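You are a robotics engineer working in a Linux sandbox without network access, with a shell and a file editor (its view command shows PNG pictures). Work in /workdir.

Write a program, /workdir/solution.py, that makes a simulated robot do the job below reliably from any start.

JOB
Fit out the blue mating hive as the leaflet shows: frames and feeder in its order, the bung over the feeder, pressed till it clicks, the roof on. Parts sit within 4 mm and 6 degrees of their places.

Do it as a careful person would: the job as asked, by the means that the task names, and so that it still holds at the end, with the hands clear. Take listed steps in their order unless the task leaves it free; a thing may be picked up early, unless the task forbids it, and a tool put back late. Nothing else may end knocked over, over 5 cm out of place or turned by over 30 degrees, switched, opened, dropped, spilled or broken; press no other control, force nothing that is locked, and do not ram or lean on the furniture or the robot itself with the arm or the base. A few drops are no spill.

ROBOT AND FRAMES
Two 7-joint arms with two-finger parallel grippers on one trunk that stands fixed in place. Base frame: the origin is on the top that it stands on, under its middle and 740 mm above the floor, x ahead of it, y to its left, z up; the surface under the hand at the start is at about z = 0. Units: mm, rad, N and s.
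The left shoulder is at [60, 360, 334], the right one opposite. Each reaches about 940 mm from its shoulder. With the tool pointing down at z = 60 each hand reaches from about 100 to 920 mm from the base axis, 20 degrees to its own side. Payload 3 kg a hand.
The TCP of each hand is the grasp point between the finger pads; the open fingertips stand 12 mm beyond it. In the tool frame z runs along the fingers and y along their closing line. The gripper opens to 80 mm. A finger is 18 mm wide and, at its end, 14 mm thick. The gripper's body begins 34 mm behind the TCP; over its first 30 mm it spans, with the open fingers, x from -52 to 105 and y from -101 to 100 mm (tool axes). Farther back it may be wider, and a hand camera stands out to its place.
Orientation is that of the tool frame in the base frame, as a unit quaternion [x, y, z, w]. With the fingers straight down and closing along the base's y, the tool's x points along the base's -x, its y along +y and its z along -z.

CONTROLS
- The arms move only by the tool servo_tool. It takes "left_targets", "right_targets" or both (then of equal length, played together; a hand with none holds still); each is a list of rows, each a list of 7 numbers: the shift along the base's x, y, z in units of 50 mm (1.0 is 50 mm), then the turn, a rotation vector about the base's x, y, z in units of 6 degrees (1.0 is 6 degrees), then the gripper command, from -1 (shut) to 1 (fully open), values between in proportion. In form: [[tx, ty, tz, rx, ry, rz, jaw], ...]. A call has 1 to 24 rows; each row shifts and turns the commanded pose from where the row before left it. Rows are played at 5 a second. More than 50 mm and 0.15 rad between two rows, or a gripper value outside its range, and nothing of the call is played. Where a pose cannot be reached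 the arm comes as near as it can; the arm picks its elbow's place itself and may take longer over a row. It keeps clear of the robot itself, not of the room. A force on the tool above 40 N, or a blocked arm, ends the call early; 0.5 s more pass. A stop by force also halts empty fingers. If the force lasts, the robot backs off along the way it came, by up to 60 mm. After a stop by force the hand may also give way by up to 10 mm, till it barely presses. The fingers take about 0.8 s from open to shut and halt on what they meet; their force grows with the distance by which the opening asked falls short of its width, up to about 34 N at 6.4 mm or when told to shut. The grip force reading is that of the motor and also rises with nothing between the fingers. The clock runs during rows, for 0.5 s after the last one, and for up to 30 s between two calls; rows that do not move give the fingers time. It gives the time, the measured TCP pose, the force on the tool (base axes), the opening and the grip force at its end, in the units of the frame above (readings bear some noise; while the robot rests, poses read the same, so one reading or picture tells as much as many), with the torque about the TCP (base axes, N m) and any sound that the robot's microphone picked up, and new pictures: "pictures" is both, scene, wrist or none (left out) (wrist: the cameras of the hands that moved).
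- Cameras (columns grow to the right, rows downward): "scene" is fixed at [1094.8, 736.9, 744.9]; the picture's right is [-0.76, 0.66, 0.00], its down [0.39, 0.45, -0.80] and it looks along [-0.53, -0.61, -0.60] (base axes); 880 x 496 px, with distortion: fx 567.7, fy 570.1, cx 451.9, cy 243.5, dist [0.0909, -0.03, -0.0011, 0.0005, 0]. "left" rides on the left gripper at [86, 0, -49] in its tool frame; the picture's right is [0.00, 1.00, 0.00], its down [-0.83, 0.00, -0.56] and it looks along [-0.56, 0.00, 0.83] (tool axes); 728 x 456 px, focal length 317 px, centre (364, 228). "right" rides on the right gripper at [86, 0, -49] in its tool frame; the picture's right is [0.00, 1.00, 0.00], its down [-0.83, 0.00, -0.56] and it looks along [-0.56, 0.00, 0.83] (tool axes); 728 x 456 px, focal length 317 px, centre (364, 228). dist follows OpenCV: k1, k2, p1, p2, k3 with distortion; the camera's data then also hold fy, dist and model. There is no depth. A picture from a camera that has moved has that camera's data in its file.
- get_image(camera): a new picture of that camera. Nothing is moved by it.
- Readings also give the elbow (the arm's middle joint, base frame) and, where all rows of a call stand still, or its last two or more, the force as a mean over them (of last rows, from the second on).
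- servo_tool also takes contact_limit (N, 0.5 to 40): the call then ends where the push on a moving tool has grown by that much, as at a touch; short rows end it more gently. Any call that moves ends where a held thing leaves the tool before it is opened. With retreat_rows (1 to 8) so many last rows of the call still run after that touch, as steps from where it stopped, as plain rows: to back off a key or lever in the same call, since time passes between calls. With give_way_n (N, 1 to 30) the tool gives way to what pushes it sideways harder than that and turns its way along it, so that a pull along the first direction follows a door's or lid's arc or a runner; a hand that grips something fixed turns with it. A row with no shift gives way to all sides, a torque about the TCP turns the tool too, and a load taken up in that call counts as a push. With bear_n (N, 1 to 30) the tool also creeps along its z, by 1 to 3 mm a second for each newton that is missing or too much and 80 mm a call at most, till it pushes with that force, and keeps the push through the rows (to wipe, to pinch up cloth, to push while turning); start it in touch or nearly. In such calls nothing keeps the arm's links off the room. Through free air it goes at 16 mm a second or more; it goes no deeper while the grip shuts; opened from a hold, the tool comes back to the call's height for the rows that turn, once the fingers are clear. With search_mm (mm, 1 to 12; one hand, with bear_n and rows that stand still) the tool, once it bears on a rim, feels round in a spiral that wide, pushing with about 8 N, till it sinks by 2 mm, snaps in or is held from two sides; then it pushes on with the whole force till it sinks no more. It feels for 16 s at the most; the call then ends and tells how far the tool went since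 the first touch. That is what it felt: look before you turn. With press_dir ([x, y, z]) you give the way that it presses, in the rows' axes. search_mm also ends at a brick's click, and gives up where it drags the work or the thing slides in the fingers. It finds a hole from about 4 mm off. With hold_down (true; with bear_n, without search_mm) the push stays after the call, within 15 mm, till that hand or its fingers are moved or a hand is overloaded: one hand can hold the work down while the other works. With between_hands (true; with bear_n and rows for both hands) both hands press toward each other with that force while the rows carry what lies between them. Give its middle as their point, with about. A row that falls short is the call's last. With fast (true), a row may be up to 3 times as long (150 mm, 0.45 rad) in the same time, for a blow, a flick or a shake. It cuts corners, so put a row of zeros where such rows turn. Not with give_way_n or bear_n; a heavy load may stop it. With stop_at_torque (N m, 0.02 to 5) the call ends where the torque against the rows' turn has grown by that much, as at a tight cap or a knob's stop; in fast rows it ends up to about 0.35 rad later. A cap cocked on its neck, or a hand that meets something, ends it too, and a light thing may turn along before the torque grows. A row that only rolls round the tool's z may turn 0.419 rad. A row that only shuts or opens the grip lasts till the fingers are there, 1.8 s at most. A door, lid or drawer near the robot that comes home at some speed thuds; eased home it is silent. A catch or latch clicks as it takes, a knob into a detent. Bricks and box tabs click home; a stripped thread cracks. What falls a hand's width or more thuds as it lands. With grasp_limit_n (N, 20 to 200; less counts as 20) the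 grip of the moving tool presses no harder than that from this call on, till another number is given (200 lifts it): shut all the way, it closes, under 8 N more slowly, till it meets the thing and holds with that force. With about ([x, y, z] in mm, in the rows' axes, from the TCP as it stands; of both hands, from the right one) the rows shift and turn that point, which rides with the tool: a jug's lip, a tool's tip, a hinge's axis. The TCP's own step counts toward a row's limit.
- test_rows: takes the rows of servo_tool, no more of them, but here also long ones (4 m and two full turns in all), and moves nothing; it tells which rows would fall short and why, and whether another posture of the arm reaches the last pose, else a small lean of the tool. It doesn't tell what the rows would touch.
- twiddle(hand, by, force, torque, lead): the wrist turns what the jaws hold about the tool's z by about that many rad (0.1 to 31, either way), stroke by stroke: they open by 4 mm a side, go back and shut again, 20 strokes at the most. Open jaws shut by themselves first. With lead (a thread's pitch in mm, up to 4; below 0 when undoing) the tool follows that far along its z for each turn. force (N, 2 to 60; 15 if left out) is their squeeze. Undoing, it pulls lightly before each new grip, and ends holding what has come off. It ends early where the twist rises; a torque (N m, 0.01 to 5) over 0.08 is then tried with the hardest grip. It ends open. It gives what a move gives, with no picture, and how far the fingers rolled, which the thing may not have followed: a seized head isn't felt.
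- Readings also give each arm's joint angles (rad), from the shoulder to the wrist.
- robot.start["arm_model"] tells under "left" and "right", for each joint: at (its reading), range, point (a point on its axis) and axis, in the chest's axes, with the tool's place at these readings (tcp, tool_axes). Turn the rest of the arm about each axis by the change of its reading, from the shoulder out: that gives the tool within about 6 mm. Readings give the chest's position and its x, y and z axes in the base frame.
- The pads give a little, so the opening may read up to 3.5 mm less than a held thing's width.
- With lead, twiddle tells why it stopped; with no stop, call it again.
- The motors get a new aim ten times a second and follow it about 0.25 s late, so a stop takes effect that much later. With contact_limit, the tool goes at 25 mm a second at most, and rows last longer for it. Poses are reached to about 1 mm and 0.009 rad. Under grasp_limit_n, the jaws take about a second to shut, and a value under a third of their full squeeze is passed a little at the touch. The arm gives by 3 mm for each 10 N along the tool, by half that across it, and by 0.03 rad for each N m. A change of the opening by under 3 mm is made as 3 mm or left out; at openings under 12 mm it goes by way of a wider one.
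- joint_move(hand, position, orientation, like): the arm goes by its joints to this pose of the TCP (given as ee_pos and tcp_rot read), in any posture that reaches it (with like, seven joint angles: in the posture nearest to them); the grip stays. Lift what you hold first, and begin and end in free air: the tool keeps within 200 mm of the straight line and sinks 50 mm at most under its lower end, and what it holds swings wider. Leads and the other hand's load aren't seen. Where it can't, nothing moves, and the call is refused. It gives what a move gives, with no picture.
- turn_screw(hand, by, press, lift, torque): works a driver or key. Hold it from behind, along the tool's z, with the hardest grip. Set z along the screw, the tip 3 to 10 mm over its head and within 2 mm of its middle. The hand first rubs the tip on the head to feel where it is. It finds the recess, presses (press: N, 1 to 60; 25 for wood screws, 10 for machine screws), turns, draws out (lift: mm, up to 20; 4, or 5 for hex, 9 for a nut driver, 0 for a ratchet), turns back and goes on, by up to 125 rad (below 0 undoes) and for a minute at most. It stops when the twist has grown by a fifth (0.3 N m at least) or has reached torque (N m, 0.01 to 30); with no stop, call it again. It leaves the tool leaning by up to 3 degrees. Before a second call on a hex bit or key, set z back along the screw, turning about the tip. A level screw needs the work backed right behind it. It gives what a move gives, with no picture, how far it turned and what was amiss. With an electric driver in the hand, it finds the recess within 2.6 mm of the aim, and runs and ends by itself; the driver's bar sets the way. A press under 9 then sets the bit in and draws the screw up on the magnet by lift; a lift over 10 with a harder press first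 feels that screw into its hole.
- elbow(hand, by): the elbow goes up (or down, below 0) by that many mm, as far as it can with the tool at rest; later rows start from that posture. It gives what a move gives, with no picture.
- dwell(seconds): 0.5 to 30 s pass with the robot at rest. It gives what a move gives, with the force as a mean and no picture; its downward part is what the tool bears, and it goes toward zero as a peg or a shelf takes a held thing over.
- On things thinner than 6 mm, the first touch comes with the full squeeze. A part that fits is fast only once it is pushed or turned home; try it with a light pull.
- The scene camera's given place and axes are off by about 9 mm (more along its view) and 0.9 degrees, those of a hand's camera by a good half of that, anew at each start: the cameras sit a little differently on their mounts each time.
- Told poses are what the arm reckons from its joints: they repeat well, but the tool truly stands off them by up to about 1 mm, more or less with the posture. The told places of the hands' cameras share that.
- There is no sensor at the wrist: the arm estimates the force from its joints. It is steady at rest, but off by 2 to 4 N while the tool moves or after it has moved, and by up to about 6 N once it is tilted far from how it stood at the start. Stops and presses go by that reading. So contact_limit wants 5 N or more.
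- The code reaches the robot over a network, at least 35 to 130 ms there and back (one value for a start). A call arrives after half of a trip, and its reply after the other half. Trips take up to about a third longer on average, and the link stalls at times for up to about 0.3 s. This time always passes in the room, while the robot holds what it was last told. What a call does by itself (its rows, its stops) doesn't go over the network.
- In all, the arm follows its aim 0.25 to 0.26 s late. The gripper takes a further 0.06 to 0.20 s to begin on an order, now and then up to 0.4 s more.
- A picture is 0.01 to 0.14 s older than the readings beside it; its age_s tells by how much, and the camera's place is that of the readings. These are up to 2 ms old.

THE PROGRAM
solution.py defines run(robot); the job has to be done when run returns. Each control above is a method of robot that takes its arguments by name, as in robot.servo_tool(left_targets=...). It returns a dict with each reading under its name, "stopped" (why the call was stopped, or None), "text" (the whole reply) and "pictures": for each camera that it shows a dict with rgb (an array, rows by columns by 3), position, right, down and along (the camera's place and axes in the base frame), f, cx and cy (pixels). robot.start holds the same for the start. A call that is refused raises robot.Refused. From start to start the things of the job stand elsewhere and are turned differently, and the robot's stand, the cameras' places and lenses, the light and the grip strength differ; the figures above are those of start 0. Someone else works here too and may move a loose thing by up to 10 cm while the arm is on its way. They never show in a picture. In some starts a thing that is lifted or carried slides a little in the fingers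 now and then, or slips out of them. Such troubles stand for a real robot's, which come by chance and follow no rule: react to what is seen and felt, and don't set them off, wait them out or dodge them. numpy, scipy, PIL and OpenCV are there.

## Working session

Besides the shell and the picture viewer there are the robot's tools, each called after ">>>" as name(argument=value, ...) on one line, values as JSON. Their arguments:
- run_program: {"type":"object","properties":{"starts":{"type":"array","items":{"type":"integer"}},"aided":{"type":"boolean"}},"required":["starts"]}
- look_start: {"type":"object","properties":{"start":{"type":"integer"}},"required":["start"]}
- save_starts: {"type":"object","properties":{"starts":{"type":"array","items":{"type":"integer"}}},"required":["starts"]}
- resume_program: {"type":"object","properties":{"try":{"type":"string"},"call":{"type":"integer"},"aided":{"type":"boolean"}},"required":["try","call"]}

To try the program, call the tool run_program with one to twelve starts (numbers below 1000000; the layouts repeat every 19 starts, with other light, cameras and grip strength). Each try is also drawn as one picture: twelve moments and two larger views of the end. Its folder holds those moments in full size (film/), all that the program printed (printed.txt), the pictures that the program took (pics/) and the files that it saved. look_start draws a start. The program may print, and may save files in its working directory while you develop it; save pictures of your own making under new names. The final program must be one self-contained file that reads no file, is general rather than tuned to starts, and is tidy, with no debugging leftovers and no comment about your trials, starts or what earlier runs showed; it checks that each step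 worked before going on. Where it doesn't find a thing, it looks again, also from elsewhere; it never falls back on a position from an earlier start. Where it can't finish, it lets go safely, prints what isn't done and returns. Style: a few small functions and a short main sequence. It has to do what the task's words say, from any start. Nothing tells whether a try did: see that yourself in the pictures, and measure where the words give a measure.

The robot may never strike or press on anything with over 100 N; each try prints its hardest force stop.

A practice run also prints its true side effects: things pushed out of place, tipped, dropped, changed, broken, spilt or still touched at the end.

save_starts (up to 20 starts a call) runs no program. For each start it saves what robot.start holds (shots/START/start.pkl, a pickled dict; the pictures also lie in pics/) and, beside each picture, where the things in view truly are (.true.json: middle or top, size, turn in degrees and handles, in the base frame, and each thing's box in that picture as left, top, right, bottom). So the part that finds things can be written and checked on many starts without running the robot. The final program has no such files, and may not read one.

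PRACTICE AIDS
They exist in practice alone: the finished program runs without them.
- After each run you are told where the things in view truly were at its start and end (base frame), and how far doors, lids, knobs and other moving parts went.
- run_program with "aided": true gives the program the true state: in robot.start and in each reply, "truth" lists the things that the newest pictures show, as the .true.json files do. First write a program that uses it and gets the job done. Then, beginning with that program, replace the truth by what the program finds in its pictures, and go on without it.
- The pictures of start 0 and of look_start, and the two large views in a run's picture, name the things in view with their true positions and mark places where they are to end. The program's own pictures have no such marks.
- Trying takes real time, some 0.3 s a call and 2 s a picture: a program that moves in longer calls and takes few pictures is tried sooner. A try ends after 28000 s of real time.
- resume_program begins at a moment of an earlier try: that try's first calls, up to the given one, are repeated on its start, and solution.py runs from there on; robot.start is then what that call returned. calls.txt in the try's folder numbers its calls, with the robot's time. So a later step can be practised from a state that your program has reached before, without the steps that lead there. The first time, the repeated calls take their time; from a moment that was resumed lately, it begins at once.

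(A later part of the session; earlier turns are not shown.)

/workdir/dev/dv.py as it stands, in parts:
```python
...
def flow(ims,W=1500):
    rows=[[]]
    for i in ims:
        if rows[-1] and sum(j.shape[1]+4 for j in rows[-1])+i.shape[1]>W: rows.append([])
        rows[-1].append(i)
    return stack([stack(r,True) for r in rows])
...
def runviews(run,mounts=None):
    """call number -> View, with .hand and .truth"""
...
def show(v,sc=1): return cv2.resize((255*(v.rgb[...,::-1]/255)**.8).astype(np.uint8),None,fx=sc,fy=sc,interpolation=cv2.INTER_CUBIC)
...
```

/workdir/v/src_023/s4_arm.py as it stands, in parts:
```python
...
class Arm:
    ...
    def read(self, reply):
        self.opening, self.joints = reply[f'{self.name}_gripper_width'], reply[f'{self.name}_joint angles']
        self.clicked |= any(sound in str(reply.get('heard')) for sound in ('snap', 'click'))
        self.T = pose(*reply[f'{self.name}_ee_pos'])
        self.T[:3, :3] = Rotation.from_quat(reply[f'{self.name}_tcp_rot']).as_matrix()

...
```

>>> run_program(starts=[125,116,130,131])

```text
start 125: the program ran to its end; ended at 562 s after 274 calls; force stops 0; side effects: none; picture: runs/024_start125/film.png
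truly, at the start (base frame, mm): hive body middle [404.0, 12.0, 79.0], turned 91.0 degrees; floor slide middle [615.0, -55.0, 21.0], turned 1.0 degrees; entrance block middle [617.0, 89.0, 20.0], turned 91.0 degrees; yellow wax frame middle [391.0, 339.0, 69.0], turned 75.0 degrees; brown comb frame middle [371.0, 262.0, 69.0], turned 75.0 degrees; brown comb frame middle [412.0, 417.0, 69.0], turned 75.0 degrees; yellow wax frame middle [422.0, 455.0, 69.0], turned 75.0 degrees; yellow wax frame middle [381.0, 300.0, 69.0], turned 75.0 degrees; frame feeder middle [402.0, 378.0, 69.0], turned 75.0 degrees; crown board middle [571.0, 313.0, 24.0], turned 75.0 degrees; queen cage middle [644.0, -215.0, 46.0], turned -75.0 degrees; hive roof middle [474.0, -453.0, 49.0], turned -78.0 degrees; cork bung middle [473.0, -242.0, 32.0], turned 91.0 degrees; right hive board middle [484.0, 336.0, 54.0], turned 75.0 degrees; front hive board middle [614.0, -9.0, 5.0], turned 91.0 degrees; stone dish middle [420.0, 750.0, 146.0], turned 166.0 degrees
truly, at the end (base frame, mm): hive body middle [403.0, 12.0, 79.0], turned 92.0 degrees; floor slide middle [430.0, 12.0, 31.0], turned 92.0 degrees; entrance block middle [475.0, 84.0, 54.0], turned 92.0 degrees; yellow wax frame middle [392.0, 65.0, 103.0], turned 92.0 degrees; frame feeder middle [391.0, 101.0, 103.0], turned 92.0 degrees; crown board middle [393.0, 12.0, 164.0], turned 92.0 degrees; queen cage middle [394.0, -23.0, 142.0], turned -88.0 degrees; hive roof middle [394.0, 13.0, 184.0], turned -88.0 degrees; cork bung middle [390.0, 102.0, 162.0], turned 62.0 degrees; stone dish middle [420.0, 750.0, 146.0], turned 166.0 degrees
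0@209 1@245 2@273 3@298 4@322 5@347 6@372 7@397 8@425 9@460 10@516 11@556

start 116: the program ran to its end; ended at 808 s after 315 calls; force stops 2, the hardest at 40 N; side effects: none; picture: runs/024_start116/film.png
truly, at the start (base frame, mm): hive body middle [416.0, -93.0, 79.0], turned 90.0 degrees; floor slide middle [612.0, -145.0, 21.0], turned 2.0 degrees; entrance block middle [612.0, -1.0, 20.0], turned 92.0 degrees; yellow wax frame middle [394.0, 207.0, 69.0], turned 92.0 degrees; brown comb frame middle [397.0, 127.0, 69.0], turned 92.0 degrees; brown comb frame middle [392.0, 287.0, 69.0], turned 92.0 degrees; yellow wax frame middle [391.0, 327.0, 69.0], turned 92.0 degrees; yellow wax frame middle [395.0, 167.0, 69.0], turned 92.0 degrees; frame feeder middle [393.0, 247.0, 69.0], turned 92.0 degrees; crown board middle [602.0, 291.0, 24.0], turned 98.0 degrees; queen cage middle [649.0, -331.0, 46.0], turned 85.0 degrees; hive roof middle [494.0, -543.0, 49.0], turned 94.0 degrees; cork bung middle [486.0, -342.0, 32.0], turned 96.0 degrees; front hive board middle [611.0, -99.0, 5.0], turned 92.0 degrees; right hive board middle [484.0, 230.0, 54.0], turned 92.0 degrees
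truly, at the end (base frame, mm): hive body middle [415.0, -93.0, 79.0], turned 91.0 degrees; floor slide middle [442.0, -93.0, 31.0], turned 91.0 degrees; entrance block middle [488.0, -21.0, 54.0], turned 91.0 degrees; brown comb frame middle [406.0, -147.0, 103.0], turned 91.0 degrees; brown comb frame middle [406.0, -111.0, 103.0], turned 91.0 degrees; frame feeder middle [404.0, -3.0, 103.0], turned 91.0 degrees; crown board middle [405.0, -92.0, 164.0], turned 91.0 degrees; queen cage middle [665.0, -275.0, 14.0], turned -81.0 degrees; hive roof middle [494.0, -543.0, 49.0], turned 94.0 degrees; cork bung middle [486.0, -342.0, 32.0], turned 96.0 degrees; stone dish middle [420.0, 650.0, 146.0], turned 166.0 degrees; new carrot seed tin middle [230.0, 630.0, 141.0], turned 106.0 degrees; new spinach seed tin middle [230.0, 682.0, 141.0], turned 88.0 degrees; new squash seed tin middle [230.0, 734.0, 141.0], turned 85.0 degrees
Trying again, as the floor slide slipped out.
0@303 1@342 2@368 3@393 4@422 5@447 6@477 7@501 8@529 Trying again, as the queen cage slipped out.
Trying again, as something is in the way of the queen cage.
Trying again, as something is in the way of the queen cage.
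Trying again, as something is in the way of the queen cage.
9@802 Stopped, as something is in the way of the queen cage. Not fitted: queen cage, bung, roof

start 130: the program ran to its end; ended at 592 s after 278 calls; force stops 0; side effects: none; picture: runs/024_start130/film.png
truly, at the start (base frame, mm): hive body middle [397.0, -12.0, 79.0], turned 93.0 degrees; floor slide middle [593.0, -41.0, 21.0], turned -4.0 degrees; entrance block middle [609.0, 102.0, 20.0], turned 86.0 degrees; yellow wax frame middle [393.0, 323.0, 69.0], turned 97.0 degrees; brown comb frame middle [403.0, 243.0, 69.0], turned 97.0 degrees; brown comb frame middle [383.0, 402.0, 69.0], turned 97.0 degrees; yellow wax frame middle [378.0, 442.0, 69.0], turned 97.0 degrees; yellow wax frame middle [398.0, 283.0, 69.0], turned 97.0 degrees; frame feeder middle [388.0, 362.0, 69.0], turned 97.0 degrees; crown board middle [591.0, 372.0, 24.0], turned 89.0 degrees; queen cage middle [583.0, -245.0, 50.0], turned 84.0 degrees; hive roof middle [517.0, -391.0, 49.0], turned 174.0 degrees; cork bung middle [493.0, -235.0, 32.0], turned 84.0 degrees; right hive board middle [479.0, 354.0, 54.0], turned 97.0 degrees; front hive board middle [596.0, 5.0, 5.0], turned 86.0 degrees
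truly, at the end (base frame, mm): hive body middle [396.0, -12.0, 79.0], turned 93.0 degrees; floor slide middle [423.0, -11.0, 31.0], turned 93.0 degrees; entrance block middle [466.0, 62.0, 54.0], turned 93.0 degrees; yellow wax frame middle [384.0, 41.0, 103.0], turned 93.0 degrees; frame feeder middle [381.0, 77.0, 103.0], turned 93.0 degrees; crown board middle [386.0, -12.0, 164.0], turned 93.0 degrees; queen cage middle [388.0, -48.0, 142.0], turned 93.0 degrees; hive roof middle [387.0, -12.0, 184.0], turned -87.0 degrees; cork bung middle [381.0, 78.0, 162.0], turned 69.0 degrees; stone dish middle [420.0, 750.0, 146.0], turned 166.0 degrees; new carrot seed tin middle [230.0, 730.0, 141.0], turned 106.0 degrees; new spinach seed tin middle [230.0, 782.0, 141.0], turned 88.0 degrees
0@219 1@259 2@285 3@313 4@342 5@368 6@399 7@426 8@456 9@493 10@544 11@585

start 131: the program ran to its end; ended at 794 s after 347 calls; force stops 0; side effects: none; picture: runs/024_start131/film.png
truly, at the start (base frame, mm): hive body middle [393.0, -21.0, 79.0], turned 93.0 degrees; floor slide middle [614.0, -56.0, 21.0], turned 2.0 degrees; entrance block middle [614.0, 88.0, 20.0], turned 92.0 degrees; yellow wax frame middle [399.0, 355.0, 69.0], turned 84.0 degrees; brown comb frame middle [391.0, 276.0, 69.0], turned 84.0 degrees; brown comb frame middle [407.0, 435.0, 69.0], turned 84.0 degrees; yellow wax frame middle [411.0, 475.0, 69.0], turned 84.0 degrees; yellow wax frame middle [395.0, 316.0, 69.0], turned 84.0 degrees; frame feeder middle [403.0, 395.0, 69.0], turned 84.0 degrees; crown board middle [603.0, 400.0, 24.0], turned 78.0 degrees; queen cage middle [641.0, -244.0, 46.0], turned -159.0 degrees; hive roof middle [521.0, -411.0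, 49.0], turned -179.0 degrees; cork bung middle [477.0, -261.0, 32.0], turned 91.0 degrees; front hive board middle [612.0, -10.0, 5.0], turned 92.0 degrees; right hive board middle [490.0, 366.0, 54.0], turned 84.0 degrees; stone dish middle [420.0, 750.0, 146.0], turned 166.0 degrees
truly, at the end (base frame, mm): hive body middle [391.0, -21.0, 79.0], turned 94.0 degrees; floor slide middle [418.0, -19.0, 31.0], turned 94.0 degrees; entrance block middle [461.0, 55.0, 54.0], turned 94.0 degrees; yellow wax frame middle [382.0, -3.0, 103.0], turned 94.0 degrees; brown comb frame middle [386.0, -75.0, 103.0], turned 94.0 degrees; brown comb frame middle [383.0, -39.0, 103.0], turned 94.0 degrees; yellow wax frame middle [384.0, 477.0, 120.0], turned 81.0 degrees; yellow wax frame middle [379.0, 33.0, 103.0], turned 94.0 degrees; frame feeder middle [382.0, 401.0, 69.0], turned 89.0 degrees; crown board middle [578.0, 425.0, 24.0], turned 83.0 degrees; queen cage middle [641.0, -244.0, 46.0], turned -159.0 degrees; hive roof middle [521.0, -411.0, 49.0], turned -179.0 degrees; cork bung middle [477.0, -261.0, 32.0], turned 91.0 degrees; stone dish middle [420.0, 750.0, 146.0], turned 166.0 degrees; new carrot seed tin middle [230.0, 730.0, 141.0], turned 106.0 degrees; new spinach seed tin middle [230.0, 782.0, 141.0], turned 88.0 degrees
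0@210 1@247 2@276 3@300 4@327 5@352 Trying again, as the yellow frame does not find its seat.
Trying again, as the yellow frame cannot be taken.
6@673 Trying again, as something is in the way of the feeder.
Trying again, as something is in the way of the feeder.
Trying again, as something is in the way of the feeder.
7@789 Stopped, as something is in the way of the feeder. Not fitted: feeder, crown board, queen cage, bung, roof
```

```bash
cd /workdir; cat dev/tr.sh; sed -n '/=== 9 /,$p' runs/024_start116/trace.txt | cut -c1-190 | head -120
```

```text
#!/bin/bash
# compact trace: dev/tr.sh run from to
sed -E 's/"(left|right) joints allow[^]]*\],? ?//; s/.stops so far.: .[^N]*N.,? ?//; s/\{.fast.: True\}/fast/; s/\{.contact_limit.: ([0-9]+)\}/cl\1/; s/, .stopped in row [0-9]+ \([a-z ]*\).: ("[^"]*"|\x27[^\x27]*\x27)//; s/stopped in row ([0-9]+) \([a-z ]*\): /r\1 /; s/the force on the tool changed by as much as was asked[^"]*/TOUCH/; s/; the commanded pose[^\x27"]*//; s/\{\}//; s/ +/ /g; s/\[ /[/g; s/-0\.0([] ])/0\1/g; s/\.0([] ])/\1/g' /workdir/runs/$1*/trace.txt | awk -v a=${2:-0} -v b=${3:-9999} '/^#/{n=substr($1,2)+0} n>=a&&n<=b' | cut -c1-${W:-200}
=== 9 queen cage from call 237
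#238 t534 take>send>park>travel l15 {'fast': True} [579.8 358.9 449.9 -44.9   0.4   0.1] F [ 0.6 -0.8  0.1] w 35.8 
#239 t537 take>send>park>travel l10 {'fast': True} [475.7 600.3 450.0 -15.1  -0.3  -0.2] F [-1.1  0.0 -1.0] w 35.8 
#240 t540 take>send>travel r10 {'fast': True} [ 609.1 -359.8  450.2   44.8    0.3   -0.0] F [-1.6 -0.3  0.5] w 32.0 
#241 t542 take>send>untwist r0 {'hand': 'right', 'position': [609.1, -359.8, 450.2], 'like': [0, 0, 0, 2.2, 0, 1, 0], 'orientation': [-0.380849403835288, 0.9246343793901348, -0.0009996047344
#242 t545 take>send>travel r11 {'fast': True} [ 648.3 -331.7  140.2   -5.0   -0.5    0.0] F [-1.2 -1.8  0.9] w 32.0 
#243 take>confirm PIC right
    put confirm queen cage [ 648.6 -329.6    9.8   85.9   -0.4    0.3] mark 0.88
#244 t547 take><genexpr>>reach_down>move r2  [ 649.2 -330.1  114.8   -4.4    0.7    0.1] F [-1.8 -0.4  1.7] w 32.0 
#245 t549 take><genexpr>>reach_down>feel r8 {'contact_limit': 9} [ 649.1 -330.0   80.1   -4.2    0.3   -0.4] F [-1.4 -0.7  1.5] w 32.0 
#246 t550 take>fingers r1  [ 649.1 -329.8   80.2   -3.9   -0.0   -0.1] F [-1.1 -1.1  2.0] w 12.2 
#247 t552 take r3  [ 649.2 -329.8  103.9   -3.9    0.1   -0.1] F [-1.4 -1.5 -0.3] w 0.0 {'stopped': 'stopped in row 3 (right hand): the held thing left the tool; the commanded pose is now th
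#248 t555 refresh>look_down>send>travel r12 {'fast': True} [424.0 -93.3 329.6  -0.2  30.0  -0.2] F [ 0.2 -1.7  2.2] w 79.8 
#249 refresh>look_down PIC right
    put refresh hive body [405.0 -93.7   0.1  90.5   0.0  -0.0] mark 0.97
#250 t558 track_down>look_down>send>travel r11 {'fast': True} [ 671.1 -330.7  289.3   -0.1   30.1   -0.0] F [-0.5 -0.5  1.2] w 79.8 
#251 track_down>look_down PIC right
#252 t568 track_down>look_again>look_down>send>travel r7 {'fast': True} [ 680.5 -401.2  269.2    0.4   29.7    0.4] F [-1.2 -0.3  1.8] w 79.8 
#253 track_down>look_again>look_down PIC right
    put track_down queen cage [ 672.1 -309.9   12.6  -56.2   87.3 -156.2] mark 0.85
#254 t598 stand_up>shift>take>send>travel r14 {'fast': True} [ 659.4 -241.4   71.6   99.6    8.0   -0.1] F [-1.1 -0.6  0.7] w 51.8 
#255 stand_up>shift>take>confirm PIC right
#256 t602 stand_up>shift>take>confirm>track_down>look_down>send>travel r14 {'fast': True} [ 694.6 -311.1  289.4    0.5   29.5    0.0] F [-0.7 -0.6  0.8] w 79.8 
#257 stand_up>shift>take>confirm>track_down>look_down PIC right
#258 t609 stand_up>shift>take>confirm>track_down>look_again>look_down>send>travel r7 {'fast': True} [ 694.6 -420.8  269.2   -0.2   30.4    0.1] F [ 0.4 -0.5  1.8] w 79.8 
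#259 stand_up>shift>take>confirm>track_down>look_again>look_down PIC right
    put track_down queen cage [ 671.3 -310.4   13.0  -57.0   87.0 -156.7] mark 0.91
#260 t635 stand_up>shift>take>send>travel r14 {'fast': True} [ 659.3 -241.9   72.2   99.6    7.4   -0.1] F [-1.7 -0.3  0.2] w 51.8 
#261 stand_up>shift>take>confirm PIC right
    put confirm queen cage [ 669.0 -306.4   19.1  -61.6   83.8 -159.8] mark 0.74
#262 t638 stand_up>shift>take><genexpr>>reach_down>move r2  [ 659.2 -238.7   49.9   97.8   10.7   -0.0] F [-1.1 -0.9 -0.1] w 51.8 
#263 t640 stand_up>shift>take><genexpr>>reach_down>feel r8 {'contact_limit': 9} [ 659.6 -237.7   23.6   97.8   10.7   -0.0] F [-2.3 -0.8  4.3] w 51.8 {'stopped': "stopped in row 8 (right han
#264 t641 stand_up>shift>take><genexpr>>reach_down>move r2  [ 657.8 -238.8   49.4   97.7   11.2   -0.2] F [-1.8 -0.6 -0.6] w 51.8 
#265 t643 stand_up>shift>take><genexpr>>reach_down>feel r8 {'contact_limit': 9} [ 658.1 -237.7   23.6   97.7   10.7    0.1] F [-1.2 -0.7  1.7] w 51.5 {'stopped': "stopped in row 8 (right han
#266 t644 stand_up>shift>take><genexpr>>reach_down>move r2  [ 660.6 -238.2   48.9   98.3   10.7    0.1] F [-0.6 -0.8 -0.9] w 51.8 
#267 t646 stand_up>shift>take><genexpr>>reach_down>feel r7 {'contact_limit': 9} [ 661.9 -237.8   24.1   97.7   10.7   -0.0] F [-0.1 -0.1  0.0] w 51.8 {'stopped': 'stopped in row 7 (right han
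#268 t647 stand_up>shift>take>move r3  [ 661.1 -238.0   73.3   97.7   10.7    0.1] F [-0.1 -0.3 -1.0] w 51.8 
#269 t651 refresh>look_down>send>travel r14 {'fast': True} [424.7 -94.1 329.7  -0.1  30.0   0.2] F [-0.5 -0.2  1.9] w 79.8 
#270 refresh>look_down PIC right
    put refresh hive body [405.1 -92.7   0.1  90.5   0.0  -0.0] mark 0.98
#271 t655 track_down>look_down>send>travel r11 {'fast': True} [ 691.4 -307.0  289.5   -0.1   29.9   -0.0] F [-1.4 -0.7  2.1] w 79.8 
#272 track_down>look_down PIC right
#273 t661 track_down>look_again>look_down>send>travel r7 {'fast': True} [ 693.4 -421.1  270.7    0.1   29.9    0.0] F [-1.4 -0.5  2.5] w 79.8 
#274 track_down>look_again>look_down PIC right
    put track_down queen cage [ 669.9 -309.6   23.7  -75.9   77.6 -174.4] mark 0.88
#275 t685 stand_up>shift>take>send>travel r13 {'fast': True} [ 659.6 -242.2   69.7   98.3   17.7   -0.3] F [-2.1 -0.8  1.2] w 51.8 
#276 stand_up>shift>take>confirm PIC right
    put confirm queen cage [ 669.3 -308.6   22.8  -77.7   77.9 -176.2] mark 0.71
#277 t687 stand_up>shift>take><genexpr>>reach_down>move r2  [ 659.1 -241.6   45.0   98.4   16.9    0.2] F [-0.9 -0.7 -1.4] w 51.8 
#278 t689 stand_up>shift>take><genexpr>>reach_down>feel r7 {'contact_limit': 9} [ 660.1 -241.1   24.1   98.4   16.9    0.0] F [-6.8  0.5 14.2] w 51.8 {'stopped': "stopped in row 6 (right han
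#279 t690 stand_up>shift>take><genexpr>>reach_down>move r2  [ 657.8 -241.7   45.3   98.3   16.8   -0.1] F [-1.1 -1.6 -1.4] w 51.8 
#280 t692 stand_up>shift>take><genexpr>>reach_down>feel r8 {'contact_limit': 9} [ 658.6 -241.3   24.1   98.3   16.7   -0.2] F [-1.0 -0.1  0.3] w 51.8 {'stopped': "stopped in row 7 (right han
#281 t694 stand_up>shift>take><genexpr>>reach_down>move r2  [ 660.3 -241.5   45.0   98.4   17.5   -0.0] F [-0.5 -1.4 -0.5] w 51.8 
#282 t695 stand_up>shift>take><genexpr>>reach_down>feel r7 {'contact_limit': 9} [ 661.8 -240.5   24.2   98.4   17.1    0.3] F [-1.1 -0.8 -0.8] w 51.8 {'stopped': "stopped in row 6 (right han
#283 t697 stand_up>shift>take>move r3  [ 660.5 -241.5   73.9   98.5   17.1    0.3] F [-1.1 -0.4 -0.6] w 51.8 
#284 t700 refresh>look_down>send>travel r13 {'fast': True} [424.2 -93.6 329.3  -0.2  30.0  -0.2] F [-0.2 -0.1  2.0] w 79.8 
#285 refresh>look_down PIC right
    put refresh hive body [405.0 -93.4   0.0  90.6   0.0  -0.0] mark 0.98
#286 t704 track_down>look_down>send>travel r11 {'fast': True} [ 691.6 -308.7  289.9    0.0   30.1    0.0] F [-0.7  0.7  1.3] w 79.8 
#287 track_down>look_down PIC right
#288 t714 track_down>look_again>look_down>send>travel r7 {'fast': True} [ 692.9 -420.7  269.4    0.0   30.3    0.1] F [ 0.2 -0.2  1.8] w 79.8 
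#289 track_down>look_again>look_down PIC right
    put track_down queen cage [ 669.6 -309.8   23.4  -78.2   78.0 -176.6] mark 0.93
#290 t742 stand_up>shift>take>send>travel r13 {'fast': True} [ 660.2 -241.4   71.2   98.4   16.7   -0.2] F [-1.0 -1.0 -0.2] w 51.8 
#291 stand_up>shift>take>confirm PIC right
    put confirm queen cage [ 669.2 -308.6   22.7  -79.2   78.1 -177.8] mark 0.71
#292 t744 stand_up>shift>take><genexpr>>reach_down>move r2  [ 659.2 -241.3   45.3   98.5   17.0    0.1] F [-1.0 -1.6 -0.7] w 51.8 
#293 t746 stand_up>shift>take><genexpr>>reach_down>feel r7 {'contact_limit': 9} [ 659.8 -241.1   24.4   98.5   17.0    0.1] F [-2.1 -1.5  0.4] w 51.5 {'stopped': "stopped in row 6 (right han
#294 t747 stand_up>shift>take><genexpr>>reach_down>move r2  [ 656.6 -242.3   45.0   98.4   16.7   -0.2] F [-0.2 -0.6 -1.1] w 51.8 
#295 t749 stand_up>shift>take><genexpr>>reach_down>feel r7 {'contact_limit': 9} [ 658.5 -241.3   24.0   98.4   16.9   -0.1] F [-1.4 -1.1  1.0] w 51.8 {'stopped': "stopped in row 6 (right han
#296 t750 stand_up>shift>take><genexpr>>reach_down>move r2  [ 659.5 -241.3   45.4   98.4   16.9   -0.1] F [-1.1  0.3 -0.6] w 51.8 
#297 t752 stand_up>shift>take><genexpr>>reach_down>feel r8 {'contact_limit': 9} [ 660.8 -241.2   24.2   98.2   17.0   -0.2] F [-0.6 -0.5  0.6] w 51.8 {'stopped': "stopped in row 7 (right han
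#298 t753 stand_up>shift>take>move r3  [ 660.3 -241.1   73.9   98.3   17.1    0.1] F [-0.7 -0.8 -1.1] w 51.8 
#299 t757 refresh>look_down>send>travel r13 {'fast': True} [424.7 -93.6 329.3   0.5  30.0   0.1] F [ 0.5 -1.1  0.5] w 79.8 
#300 refresh>look_down PIC right
    put refresh hive body [404.7 -93.4   0.1  90.7   0.0   0.0] mark 0.97
#301 t760 track_down>look_down>send>travel r11 {'fast': True} [ 690.6 -309.5  289.3   -0.2   29.9   -0.2] F [-1.4  0.2  2.4] w 79.8 
#302 track_down>look_down PIC right
#303 t767 track_down>look_again>look_down>send>travel r7 {'fast': True} [ 692.9 -420.3  270.1   -0.2   30.1    0.3] F [-0.5  0.3  2.2] w 79.8 
#304 track_down>look_again>look_down PIC right
    put track_down queen cage [ 669.6 -309.6   22.9  -78.5   78.0 -176.6] mark 0.91
#305 t791 stand_up>shift>take>send>travel r13 {'fast': True} [ 659.9 -242.1   70.9   98.1   16.9   -0.4] F [-0.3 -0.7  0.2] w 51.8 
#306 stand_up>shift>take>confirm PIC right
    put confirm queen cage [ 669.4 -308.6   22.4  -79.7   77.9 -178.2] mark 0.72
#307 t793 stand_up>shift>take><genexpr>>reach_down>move r2  [ 659.6 -241.0   45.0   98.2   17.2    0.0] F [-0.8 -1.4  0.9] w 51.8 
#308 t795 stand_up>shift>take><genexpr>>reach_down>feel r8 {'contact_limit': 9} [ 659.6 -240.9   24.3   98.2   17.1    0.1] F [-1.6 -0.8  2.2] w 51.5 {'stopped': "stopped in row 7 (right han
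#309 t796 stand_up>shift>take><genexpr>>reach_down>move r2  [ 657.9 -241.9   44.3   98.7   17.2    0.3] F [ 0.2 -1.0  0.0] w 51.8 
#310 t798 stand_up>shift>take><genexpr>>reach_down>feel r7 {'contact_limit': 9} [ 658.7 -241.3   24.1   98.1   16.9   -0.4] F [-0.5 -1.5  0.6] w 51.8 {'stopped': "stopped in row 6 (right han
#311 t799 stand_up>shift>take><genexpr>>reach_down>move r2  [ 660.2 -240.9   44.7   98.7   17.2    0.1] F [-1.0 -1.0 -0.7] w 51.8 
#312 t801 stand_up>shift>take><genexpr>>reach_down>feel r7 {'contact_limit': 9} [ 662.0 -240.9   24.3   98.2   17.2   -0.2] F [-0.9 -1.0  0.4] w 51.8 {'stopped': 'stopped in row 6 (right han
#313 t802 stand_up>shift>take>move r3  [ 661.8 -240.9   74.4   98.2   17.2   -0.2] F [-1.3 -1.3 -1.0] w 51.8 
#314 t805 park>travel r12 {'fast': True} [ 579.3 -359.9  450.4   45.0   -0.1    0.2] F [-0.7 -0.5 -1.0] w 51.8 
#315 t808 park>travel r10 {'fast': True} [ 475.4 -600.2  449.6   14.9    0.1   -0.1] F [ 0.2 -0.1  0.0] w 51.8 
```

```bash
cd /workdir; sed -n '/=== 6 /,$p' runs/024_start131/trace.txt | cut -c1-190 | head -190
```

```text
=== 6 yellow frame from call 164
#165 t359 take>send>travel l14 {'fast': True} [411.0 476.1 174.8  -5.6   0.2   0.3] F [ 0.0 -1.6 -0.8] w 23.1 
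#166 take>confirm PIC left
    put confirm yellow frame [410.7 475.7 117.6  84.3   0.1   0.6] mark 0.96
#167 t360 take><genexpr>>reach_down>move l2  [410.6 475.2 151.6  -5.6   0.6  -0.0] F [ 0.9 -0.6  0.2] w 23.1 
#168 t362 take><genexpr>>reach_down>feel l8 {'contact_limit': 9} [410.9 476.8 116.5  -5.7   0.6  -0.0] F [-1.3 -0.1  0.5] w 23.1 
#169 t363 take>fingers l1  [410.9 476.9 116.4  -5.7   0.6  -0.0] F [-1.5  0.0  0.6] w 17.2 
#170 t365 take l3  [410.2 476.5 140.2  -5.6   0.6  -0.0] F [ 0.4 -0.6 -1.2] w 17.2 
#171 t369 insert>insert>travel l18  [379.8  34.3 274.3   3.6   0.2  -0.3] F [ 0.6  0.2 -0.3] w 17.0 
#172 insert>insert>line_up PIC left
    line_up yellow 56/62 [380.1  34.3 274.9  93.5   0.3  -0.3] moved [ 0.0 -0.3 -0.6 -0.6 -0.0 -0.0]
    line_up blue 589/628 [383.1 -20.9   0.5  93.9   0.0   0.1] moved [-0.7  0.1  0.5  0.1  0.0 -0.1]
    rel [ 55.1  -0.4 274.5  -0.4   0.3  -0.4]
#173 t371 insert>insert>move l7  [379.3  33.1 173.3   4.1   0.3  -0.1] F [-0.9 -2.0  0.0] w 17.0 
#174 insert>insert>line_up PIC left
    along_bar yellow 62/62 [379.4  33.1 174.1  94.1   0.1  -0.2] moved [ 0.0  0.1  0.2 -0.0  0.0 -0.0]
    along_bar yellow 50/62 [377.2  33.0 174.2  94.1   0.1  -0.2] moved [ 0.0 -0.7  0.2 -0.0  0.0 -0.0]
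    along_bar yellow 52/58 [384.4  33.5 174.2  94.1   0.1   0.0] moved [ 0.0 -1.9  0.2  0.2  0.0 -0.0]
    along_bar yellow 55/64 [374.4  32.8 174.1  94.1   0.1  -0.2] moved [ 0.0 -0.9  0.2 -0.0  0.0 -0.0]
    along_bar yellow 52/58 [384.8  33.5 174.1  94.1   0.1  -0.0] moved [ 0.0  0.8  0.2  0.1 -0.0 -0.0]
    line_up yellow 52/58 [384.6  33.5 174.1  94.0   0.1  -0.1] moved [ 0.0  0.2 -0.0 -0.0 -0.0 -0.0]
    line_up blue 290/398 [383.3 -21.2   0.2  94.0   0.0  -0.0] moved [-0.3 -0.2  0.2 -0.0  0.0  0.1]
    rel [ 54.4  -5.2 173.9   0.1   0.1  -0.1]
    line_up yellow 53/58 [384.7  33.6 173.1  94.0   0.1   0.8] moved [ 0.0  0.1  2.0  0.8 -0.0 -0.0]
    line_up blue 287/399 [383.3 -21.2   0.1  94.0   0.0   0.0] moved [-0.3 -0.2  0.1  0.0  0.0  0.1]
    rel [ 54.4  -5.2 173.1   0.0   0.1   0.8]
    line_up yellow 34/57 [387.0  33.7 169.0  94.1   0.1   0.4] moved [-0.0 -2.3  0.8  0.4  0.0  0.0]
    line_up blue 293/396 [383.1 -20.5   0.2  94.0   0.0  -0.0] moved [ 0.4 -0.1  0.2 -0.0  0.0  0.1]
    rel [ 53.7  -7.7 168.8   0.0   0.1   0.4]
    line_up yellow 52/58 [384.6  33.6 174.2  94.0   0.1  -0.2] moved [ 0.1  0.1  0.1 -0.1  0.0 -0.1]
    line_up blue 278/399 [383.4 -21.0   0.3  94.0   0.0   0.0] moved [-0.1 -0.3  0.3  0.0  0.0  0.1]
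    rel [ 54.3  -5.0 174.0  -0.0   0.1  -0.2]
#175 t374 insert>insert>enter_straight>move l2  [373.8  32.5 170.5   4.0   0.7   0.4] F [-0.2 -0.4 -0.9] w 17.0 
#176 t375 insert>insert>enter_straight>feel l12 {'contact_limit': 8} [374.8  32.6 168.1   4.0   1.0   0.2] F [ 0.1 -0.3  0.0] w 17.2 {'stopped': "stopped in row 4 (left hand): the force on t
#177 t376 insert>insert>move l2  [373.9  31.9 173.4   4.0  -0.1  -0.0] F [ 0.2 -1.6 -0.8] w 17.2 
#178 insert>insert>line_up PIC left
    along_bar yellow 52/58 [379.6  32.4 174.5  93.9   0.0  -0.2] moved [ 0.0 -0.4  0.3  0.3  0.0 -0.0]
    along_bar yellow 57/60 [374.3  32.0 174.5  93.9   0.0  -0.4] moved [ 0.0  1.9  0.3  0.2  0.0 -0.0]
    along_bar yellow 52/58 [380.0  32.4 174.5  93.9   0.0  -0.3] moved [ 0.0  2.2  0.2  0.2  0.0 -0.0]
    along_bar yellow 59/62 [373.9  32.0 174.5  93.9   0.0  -0.3] moved [ 0.0 -0.7  0.3  0.3  0.0 -0.0]
    along_bar yellow 30/54 [385.1  32.7 174.5  93.9   0.0  -0.2] moved [ 0.0  0.1  0.2  0.3  0.0 -0.0]
    line_up yellow 52/58 [379.6  32.4 174.4  93.9   0.0  -0.2] moved [ 0.0 -0.4  0.2  0.3  0.0 -0.0]
    line_up blue 305/407 [383.4 -21.2   0.2  94.0   0.0   0.0] moved [ 0.0 -0.1  0.2  0.0  0.0  0.0]
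    rel [ 53.6   0.1 174.2  -0.1  -0.0  -0.3]
    line_up yellow 52/58 [379.7  32.4 173.4  93.9   0.0   0.6] moved [ 0.0 -0.5  2.2  1.1  0.0 -0.0]
    line_up blue 305/405 [383.4 -21.2   0.1  94.0   0.0   0.0] moved [ 0.0 -0.1  0.1  0.0  0.0  0.0]
    rel [ 53.6   0.0 173.4  -0.1  -0.0   0.6]
    line_up yellow 37/63 [377.0  32.1 168.4  94.0   0.0  -0.3] moved [-0.0  2.2  0.2  0.3  0.0  0.0]
    line_up blue 305/400 [383.6 -20.2   0.3  94.1   0.0   0.0] moved [ 1.0 -0.3  0.3  0.0  0.0  0.1]
    rel [ 52.6   2.9 168.2  -0.1  -0.0  -0.3]
    line_up yellow 52/58 [379.6  32.5 174.3  93.9   0.0  -0.0] moved [ 0.1 -0.4  0.0  0.5  0.0 -0.0]
    line_up blue 305/407 [383.4 -21.0   0.3  94.0   0.0   0.0] moved [ 0.2 -0.1  0.3  0.0  0.0  0.0]
    rel [ 53.5   0.1 174.0  -0.1   0.0  -0.0]
#179 t379 insert>insert>enter_straight>move l2  [373.2  32.6 170.0   4.0   0.0  -0.0] F [-0.4 -1.5  0.2] w 17.2 
#180 t380 insert>insert>enter_straight>feel l11 {'contact_limit': 8} [373.5  32.8 169.0   4.1   0.1   0.0] F [ 0.8 -1.7  0.9] w 17.2 {'stopped': "stopped in row 4 (left hand): the force on t
#181 t381 insert>insert>move l2  [373.6  32.7 173.1   4.1   0.1   0.0] F [ 0.3 -1.0 -0.4] w 17.2 
#182 insert>insert>line_up PIC left
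    along_bar yellow 52/58 [379.3  33.2 174.2  94.0   0.0   0.2] moved [ 0.0 -0.1  0.1  0.2  0.0 -0.0]
    along_bar yellow 36/60 [376.1  32.9 174.2  94.0  -0.0   0.2] moved [0.0 0.2 0.1 0.2 0.0 0.0]
    along_bar yellow 52/58 [379.7  33.2 174.2  94.0   0.0   0.1] moved [ 0.0  2.6  0.1  0.1  0.0 -0.0]
    along_bar yellow 62/62 [373.7  32.8 174.2  94.0  -0.0   0.1] moved [ 0.0 -0.4  0.1  0.1  0.0  0.0]
    along_bar yellow 30/54 [385.0  33.6 174.2  94.0  -0.0   0.2] moved [ 0.0  0.3  0.1  0.2  0.0 -0.0]
    line_up yellow 52/58 [379.3  33.2 174.1  94.0   0.0   0.1] moved [ 0.0 -0.1  0.0  0.1  0.0 -0.0]
    line_up blue 319/403 [383.2 -21.2   0.1  93.9   0.0  -0.0] moved [ 0.0  0.2  0.1 -0.0  0.0 -0.1]
    rel [ 54.4   0.1 174.0   0.1  -0.0   0.1]
#183 t382 insert>insert>enter_straight>move l2  [374.2  31.8 170.1   4.1   0.1   0.0] F [ 0.0 -1.0  0.6] w 17.2 
#184 t384 insert>insert>enter_straight>feel l12 {'contact_limit': 8} [374.6  31.5 168.2   4.0   0.5   0.1] F [ 0.1 -0.6  0.3] w 17.2 {'stopped': "stopped in row 5 (left hand): the force on t
#185 t385 insert>insert>move l2  [373.4  32.9 172.9   4.0  -0.6  -0.1] F [ 0.5 -1.4 -0.4] w 17.0 
#186 insert>insert>line_up PIC left
    along_bar yellow 52/58 [379.3  33.4 174.1  93.9   0.1  -0.3] moved [ 0.0 -0.2  0.1  0.2  0.0 -0.0]
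    along_bar yellow 60/60 [373.9  33.0 174.1  93.9   0.1  -0.5] moved [ 0.0  2.2  0.1  0.1  0.0 -0.0]
    along_bar yellow 52/58 [379.6  33.4 174.1  93.9   0.1  -0.4] moved [ 0.0  2.5  0.1  0.1  0.0 -0.0]
    along_bar yellow 62/62 [373.5  33.0 174.1  93.9   0.1  -0.3] moved [ 0.0 -0.4  0.1  0.2  0.0 -0.0]
    along_bar yellow 30/54 [385.0  33.8 174.1  93.9   0.1  -0.3] moved [ 0.0  0.1  0.1  0.2  0.0 -0.0]
    line_up yellow 52/58 [379.3  33.4 174.0  93.9   0.1  -0.4] moved [ 0.0 -0.2  0.0  0.2  0.0 -0.0]
    line_up blue 304/405 [383.1 -21.3   0.2  94.0   0.0   0.0] moved [-0.1  0.0  0.2  0.0  0.0  0.0]
    rel [ 54.7   0.1 173.8  -0.1   0.1  -0.4]
    line_up yellow 52/58 [379.3  33.4 173.0  93.9   0.1   0.5] moved [ 0.0 -0.2  2.0  1.1  0.0 -0.0]
    line_up blue 307/403 [383.1 -21.2   0.1  93.9   0.0   0.0] moved [-0.1  0.1  0.1  0.0  0.0 -0.0]
    rel [ 54.7   0.0 173.0  -0.0   0.1   0.5]
    line_up yellow 41/64 [376.5  33.2 168.1  94.0   0.1  -0.2] moved [-0.0  2.6  0.1  0.4  0.0  0.1]
    line_up blue 301/395 [383.5 -20.3   0.3  94.1   0.0   0.1] moved [ 0.8 -0.4  0.3  0.1  0.0  0.1]
    rel [ 53.7   3.3 167.9  -0.1   0.1  -0.2]
    line_up yellow 52/58 [379.2  33.5 173.8  93.9   0.2  -0.1] moved [ 0.1 -0.1 -0.2  0.5  0.1 -0.0]
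    line_up blue 301/405 [383.1 -21.2   0.2  94.0   0.0   0.0] moved [0.0 0.0 0.2 0.0 0.0 0.0]
    rel [ 54.7   0.2 173.6  -0.1   0.2  -0.1]
#187 t388 insert>insert>enter_straight>move l2  [373.1  31.3 171.0   4.0  -0.6  -0.2] F [ 3.5 -0.6  0.2] w 17.0 
#188 t389 insert>insert>enter_straight>feel l12 {'contact_limit': 8} [373.4  30.5 169.1   4.0  -0.3  -0.4] F [ 1.8 -0.9  0.7] w 17.0 {'stopped': "stopped in row 4 (left hand): the force on t
#189 t390 insert>insert>move l2  [372.8  32.4 173.8   4.0  -0.3  -0.1] F [ 2.3 -1.2  0.8] w 17.2 
#190 insert>insert>line_up PIC left
    along_bar yellow 52/58 [378.6  32.9 174.9  93.9   0.1  -0.0] moved [ 0.0  0.1 -0.0  0.1  0.0  0.0]
    along_bar yellow 37/60 [375.3  32.7 174.9  93.9   0.1  -0.1] moved [ 0.0  0.4 -0.0  0.0 -0.0  0.0]
    along_bar yellow 52/58 [378.9  32.9 174.9  93.9   0.1  -0.1] moved [ 0.0  2.7 -0.0  0.0  0.0  0.0]
    along_bar yellow 62/62 [372.9  32.5 174.8  93.9   0.1  -0.1] moved [ 0.0 -0.2 -0.0 -0.0 -0.0  0.0]
    along_bar yellow 30/54 [384.4  33.3 174.9  93.9   0.1  -0.0] moved [ 0.0  0.2 -0.0  0.1 -0.0  0.0]
    line_up yellow 52/58 [378.5  32.9 174.7  93.9   0.1  -0.1] moved [ 0.0  0.1 -0.1  0.0  0.0  0.0]
    line_up blue 291/407 [383.1 -21.2   0.3  94.0   0.0   0.0] moved [0.0 0.0 0.3 0.0 0.0 0.0]
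    rel [ 54.2   0.9 174.4  -0.0   0.1  -0.1]
    line_up yellow 53/58 [378.6  32.9 173.8  93.9   0.1   0.7] moved [0.0 0.1 1.9 0.9 0.0 0.0]
    line_up blue 293/407 [383.1 -21.2   0.2  94.0   0.0   0.0] moved [0.0 0.1 0.2 0.0 0.0 0.0]
    rel [ 54.2   0.8 173.6  -0.1   0.1   0.7]
    line_up yellow 36/60 [380.8  33.0 169.8  94.0   0.1   0.6] moved [-0.0 -2.1  0.9  0.8  0.0  0.1]
    line_up blue 291/407 [382.9 -20.6   0.2  94.0   0.0   0.0] moved [0.7 0.1 0.2 0.0 0.0 0.1]
    rel [ 53.5  -1.5 169.6  -0.1   0.1   0.6]
    line_up yellow 52/58 [378.5  33.0 174.6  94.0   0.2   0.1] moved [ 0.1  0.2 -0.3  0.2  0.0  0.0]
    line_up blue 290/407 [383.1 -21.1   0.3  94.0   0.0   0.0] moved [0.1 0.0 0.3 0.0 0.0 0.0]
    rel [ 54.2   0.9 174.3  -0.0   0.1   0.1]
#191 t393 insert>insert>enter_straight>move l2  [374.0  33.8 170.2   4.0  -0.7   0.3] F [0.6 0.0 0.6] w 17.0 
#192 t394 insert>insert>enter_straight>feel l11 {'contact_limit': 8} [375.2  33.2 168.3   3.8  -0.5   0.4] F [-1.4  0.2  0.5] w 17.2 {'stopped': "stopped in row 5 (left hand): the force on t
#193 t396 insert>insert>move l7  [372.3  32.6 275.4   4.4  -1.6  -0.3] F [ 0.5 -0.2 -1.4] w 17.2 
#194 t401 put_back>set_down>travel l19  [408.1 476.9 151.7  -5.2  -0.8  -0.3] F [-0.1 -1.9 22.6] w 18.0 
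#195 t402 put_back>set_down>feel l15 {'contact_limit': 7} [407.7 476.6 151.8  -5.2  -0.6  -0.2] F [ 1.0 -1.3  2.4] w 18.0 {'stopped': "stopped in row 2 (left hand): the force on the tool cha
#196 t403 put_back>set_down>let_go>release>fingers l1  [407.7 476.5 151.6  -5.2  -0.6  -0.2] F [ 0.0 -0.9 -0.1] w 24.0 
#197 t405 put_back>set_down>let_go>move l4  [406.4 475.7 221.7  -5.2  -0.1  -0.1] F [ 0.9 -1.1  0.9] w 24.0 
#198 t409 refresh>look_down>send>travel l14 {'fast': True} [411.6 -21.0 325.4  -0.3  29.8   0.0] F [ 1.1 -0.5 -1.4] w 80.1 
#199 refresh>look_down PIC left
    put refresh hive body [383.5 -19.8   0.0  94.1  -0.0   0.0] mark 0.97
#200 t413 track_down>look_down>send>travel l14 {'fast': True} [443.3 477.1 284.5  -0.1  29.9   0.1] F [ 0.8 -0.2  0.6] w 80.1 
#201 track_down>look_down PIC left
#202 t417 track_down>look_again>look_down>send>travel l7 {'fast': True} [431.1 590.1 265.0   0.2  30.3  -0.2] F [ 0.7  1.0 -0.3] w 80.1 
#203 track_down>look_again>look_down PIC left
#204 t432 track_down>look_down>send>travel l13 {'fast': True} [563.7 150.5 374.5  -0.2  29.8  -0.2] F [-0.2 -0.4 -0.3] w 80.1 
#205 track_down>look_down PIC left
#206 t438 track_down>look_again>look_down>send>park>travel l11 {'fast': True} [580.5 360.1 450.7 -44.7  -0.0   0.3] F [-0.6 -0.5 -0.2] w 80.1 
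#207 t441 track_down>look_again>look_down>send>park>travel l10 {'fast': True} [475.1 599.6 449.9 -15.4   0.2  -0.3] F [ 0.1 -0.7  0.0] w 80.1 
#208 t444 track_down>look_again>look_down>send>travel r10 {'fast': True} [ 494.3 -359.5  449.8   45.2    0.1   -0.1] F [1.2 0.2 1.2] w 79.9 
#209 t445 track_down>look_again>look_down>send>untwist r0 {'hand': 'right', 'position': [494.3, -359.5, 449.8], 'like': [0, 0, 0, 2.2, 0, 1, 0], 'orientation': [-0.38411775013839244, 0.92328
#210 t448 track_down>look_again>look_down>send>travel r11 {'fast': True} [ 433.4 -137.4  276.9    0.0   29.9    0.0] F [ 1.1 -0.3  1.2] w 79.9 
#211 track_down>look_again>look_down PIC right
#212 t461 track_down>look_down>send>park>travel r11 {'fast': True} [ 579.9 -360.2  450.4   44.9    0.0   -0.1] F [0.0 1.1 0.8] w 79.9 
#213 t464 track_down>look_down>send>park>travel r10 {'fast': True} [ 475.8 -600.3  450.2   14.9   -0.1    0.1] F [1.4 0.5 1.1] w 79.9 
#214 t466 track_down>look_down>send>travel l10 {'fast': True} [589.0 359.8 449.9 -44.7   0.1   0.2] F [-0.2  0.0 -1.4] w 80.1 
#215 t468 track_down>look_down>send>untwist l0 {'hand': 'left', 'position': [589.0, 359.8, 449.9], 'like': [0, 0, 0, 2.2, 0, 1, 0], 'orientation': [0.3799944901198396, 0.9249865877917148, 0.
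#216 t471 track_down>look_down>send>travel l11 {'fast': True} [564.2 520.6 374.9   0.1  29.9   0.3] F [ 0.5 -1.7  0.3] w 80.1 
#217 track_down>look_down PIC left
#218 t476 track_down>look_again>look_down>send>travel l9 {'fast': True} [434.5 591.4 264.9   0.0  30.1   0.0] F [ 1.3 -0.1 -1.0] w 80.1 
#219 track_down>look_again>look_down PIC left
#220 t490 track_down>look_down>send>park>travel l11 {'fast': True} [579.8 360.2 450.2 -45.0  -0.1  -0.2] F [-0.1 -0.7 -0.2] w 80.1 
#221 t493 track_down>look_down>send>park>travel l10 {'fast': True} [475.3 600.5 449.6 -15.1  -0.0  -0.1] F [0.2 0.0 0.1] w 80.1 
#222 t496 track_down>look_down>send>travel r10 {'fast': True} [ 566.9 -359.2  449.3   45.2    0.3    0.2] F [-0.1  0.5  0.4] w 79.9 
#223 t497 track_down>look_down>send>untwist r0 {'hand': 'right', 'position': [566.9, -359.2, 449.3], 'like': [0, 0, 0, 2.2, 0, 1, 0], 'orientation': [-0.38411621273418756, 0.9232793342543101
#224 t500 track_down>look_down>send>travel r11 {'fast': True} [ 555.7 -251.3  385.8   -0.3   29.9   -0.1] F [0.5 0.5 1.7] w 79.9 
#225 track_down>look_down PIC right
#226 t504 track_down>look_again>look_down>send>travel r9 {'fast': True} [ 423.0 -197.0  277.4    0.2   30.1   -0.2] F [ 0.9 -0.3  2.5] w 79.9 
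#227 track_down>look_again>look_down PIC right
#228 t516 track_down>look_down>send>park>travel r11 {'fast': True} [ 580.2 -359.9  449.6   45.0   -0.1   -0.0] F [0.7 0.2 1.9] w 79.9 
#229 t518 track_down>look_down>send>park>travel r10 {'fast': True} [ 475.8 -600.0  450.3   14.9   -0.1    0.5] F [ 1.2 -0.3  1.2] w 79.9 
#230 t521 track_down>look_down>send>travel l10 {'fast': True} [480.6 359.3 450.8 -45.0   0.1   0.1] F [-0.9 -0.3  0.4] w 80.1 
#231 t522 track_down>look_down>send>untwist l0 {'hand': 'left', 'position': [480.6, 359.3, 450.8], 'like': [0, 0, 0, 2.2, 0, 1, 0], 'orientation': [0.38291060081084766, 0.923784321538442, 0.
#232 t525 track_down>look_down>send>travel l11 {'fast': True} [424.2 150.5 374.3  -0.1  30.1  -0.0] F [ 0.6 -0.5  0.7] w 80.1 
#233 track_down>look_down PIC left
#234 t530 track_down>look_again>look_down>send>park>travel l11 {'fast': True} [579.9 360.5 450.1 -44.9  -0.2   0.2] F [ 0.7 -1.1  0.3] w 80.1 
#235 t532 track_down>look_again>look_down>send>park>travel l10 {'fast': True} [476.0 599.2 450.4 -15.1  -0.2  -0.3] F [ 1.1 -0.5  0.8] w 80.1 
#236 t535 track_down>look_again>look_down>send>travel r10 {'fast': True} [ 477.1 -359.7  449.9   44.9    0.2   -0.5] F [0.4 0.7 0.4] w 79.9 
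#237 t536 track_down>look_again>look_down>send>untwist r0 {'hand': 'right', 'position': [477.1, -359.7, 449.9], 'like': [0, 0, 0, 2.2, 0, 1, 0], 'orientation': [-0.3820525358357645, 0.924127
#238 t539 track_down>look_again>look_down>send>travel r11 {'fast': True} [ 407.1 -129.6  276.3    0.1   30.0    0.0] F [1.4 0.4 2.6] w 79.9 
#239 track_down>look_again>look_down PIC right
#240 t551 track_down>look_down>send>park>travel r11 {'fast': True} [ 580.3 -359.9  449.9   44.8   -0.1   -0.0] F [0.4 0.2 1.8] w 79.9 
#241 t554 track_down>look_down>send>park>travel r10 {'fast': True} [ 475.4 -599.3  450.4   15.1    0.2   -0.1] F [-0.6  0.0  0.9] w 79.9 
#242 t556 track_down>look_down>send>travel l9 {'fast': True} [460.3 360.2 449.6 -44.9   0.3   0.1] F [ 0.3 -0.6 -0.6] w 80.1 
#243 t557 track_down>look_down>send>untwist l0 {'hand': 'left', 'position': [460.3, 360.2, 449.6], 'like': [0, 0, 0, 2.2, 0, 1, 0], 'orientation': [0.38205578421704084, 0.9241349335511668, 0
#244 t560 track_down>look_down>send>travel l11 {'fast': True} [424.4 520.5 374.4  -0.1  30.1   0.1] F [-0.4 -0.8  0.1] w 80.1 
#245 track_down>look_down PIC left
#246 t564 track_down>look_again>look_down>send>travel l8 {'fast': True} [445.3 586.5 265.1  -0.1  29.8  -0.3] F [ 0.6 -0.5  0.6] w 80.1 
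#247 track_down>look_again>look_down PIC left
#248 t576 track_down>look_down>send>park>travel l11 {'fast': True} [579.7 359.4 449.6 -45.0   0.0   0.1] F [-1.0  0.2 -1.1] w 80.1 
#249 t578 track_down>look_down>send>park>travel l10 {'fast': True} [475.3 600.3 450.0 -14.9  -0.1   0.0] F [ 0.7 -1.1 -0.6] w 80.1 
#250 t581 track_down>look_down>send>travel r9 {'fast': True} [ 460.1 -360.6  449.4   45.0   -0.0    0.1] F [0.5 0.1 1.0] w 79.9 
#251 t582 track_down>look_down>send>untwist r0 {'hand': 'right', 'position': [460.1, -360.6, 449.4], 'like': [0, 0, 0, 2.2, 0, 1, 0], 'orientation': [-0.3829107921769237, 0.923784783215346, 
#252 t584 track_down>look_down>send>travel r11 {'fast': True} [ 415.2 -250.8  386.2    0.1   30.3    0.0] F [-0.5  0.3  1.0] w 79.9 
#253 track_down>look_down PIC right
#254 t588 track_down>look_again>look_down>send>travel r7 {'fast': True} [ 421.1 -204.7  277.0   -0.4   29.8   -0.2] F [0.4 0.3 1.0] w 79.9 
#255 track_down>look_again>look_down PIC right
    put track_down yellow frame [ 397.2 -113.2  158.2   92.3    0.5   -3.5] mark 0.80
#256 t599 take>send>park>travel r11 {'fast': True} [ 580.2 -360.2  449.9   45.4    0.2    0.2] F [1.1 0.4 0.7] w 79.9 
#257 t602 take>send>park>travel r10 {'fast': True} [ 475.5 -600.3  449.8   14.8   -0.1   -0.0] F [0.4 0.7 1.4] w 79.9 
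#258 t605 take>send>travel l10 {'fast': True} [610.1 359.1 450.1 -45.0   0.3   0.1] F [ 0.0 -1.0 -0.2] w 23.1 
#259 t606 take>send>untwist l0 {'hand': 'left', 'position': [610.1, 359.1, 450.1], 'like': [0, 0, 0, 2.2, 0, 1, 0], 'orientation': [0.38290945262041703, 0.9237815514915544, 0.001999527167730
#260 t609 take>send>travel l15 {'fast': True} [ 397.4 -113.7  215.5 -177.7    3.3   -0.0] F [ 0.0 -1.9  0.4] w 23.1 
#261 take>confirm PIC left
    put confirm yellow frame [ 397.1 -110.8  116.0   94.1   -0.0    0.0] mark 0.88
#262 t615 refresh>look_down>send>travel l20 {'fast': True} [410.5 -19.3 325.5   0.1  30.1   0.3] F [ 0.8 -0.2 -1.2] w 80.1 
#263 refresh>look_down PIC left
    put refresh hive body [383.5 -19.3   0.0  94.0  -0.0   0.0] mark 0.97
#264 t619 track_down>look_down>send>park>travel l13 {'fast': True} [580.3 360.1 450.7 -45.0   0.1  -0.1] F [-0.2  0.5 -0.3] w 80.1 
#265 t622 track_down>look_down>send>park>travel l10 {'fast': True} [476.1 599.8 449.5 -15.1  -0.2  -0.1] F [-0.3 -0.2 -0.2] w 80.1 
#266 t624 track_down>look_down>send>travel r10 {'fast': True} [ 495.7 -359.6  449.6   45.0   -0.1   -0.0] F [ 0.2 -1.0  1.2] w 79.9 
#267 t626 track_down>look_down>send>untwist r0 {'hand': 'right', 'position': [495.7, -359.6, 449.6], 'like': [0, 0, 0, 2.2, 0, 1, 0], 'orientation': [-0.3829107921769237, 0.923784783215346, 
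#268 t628 track_down>look_down>send>travel r11 {'fast': True} [ 418.6 -111.7  296.3   -0.1   30.1    0.2] F [1.4 0.2 1.7] w 79.9 
#269 track_down>look_down PIC right
```

```bash
cd /workdir; cat > v/t82.py <<'E'
import sys; a=sys.argv[1:]
exec(open('/workdir/dev/dv.py').read())
ims=[]
for item in a:
    r,ns=item.split(':'); V=runviews(r)
    ims+=[show(V[int(n)]) for n in ns.split(',')]
cv2.imwrite('v/a.png',flow(ims,1500))
E
python3 v/t82.py 024_start116:251,261,276 024_start131:166,174,201; grep -n "^#2[7-9][0-9]\|^#3\|put \|===" runs/024_start131/trace.txt | sed -n '/#269/,$p' | cut -c1-150 | grep -v "park\|untwist" | head -70
```

```text
(no output)
```

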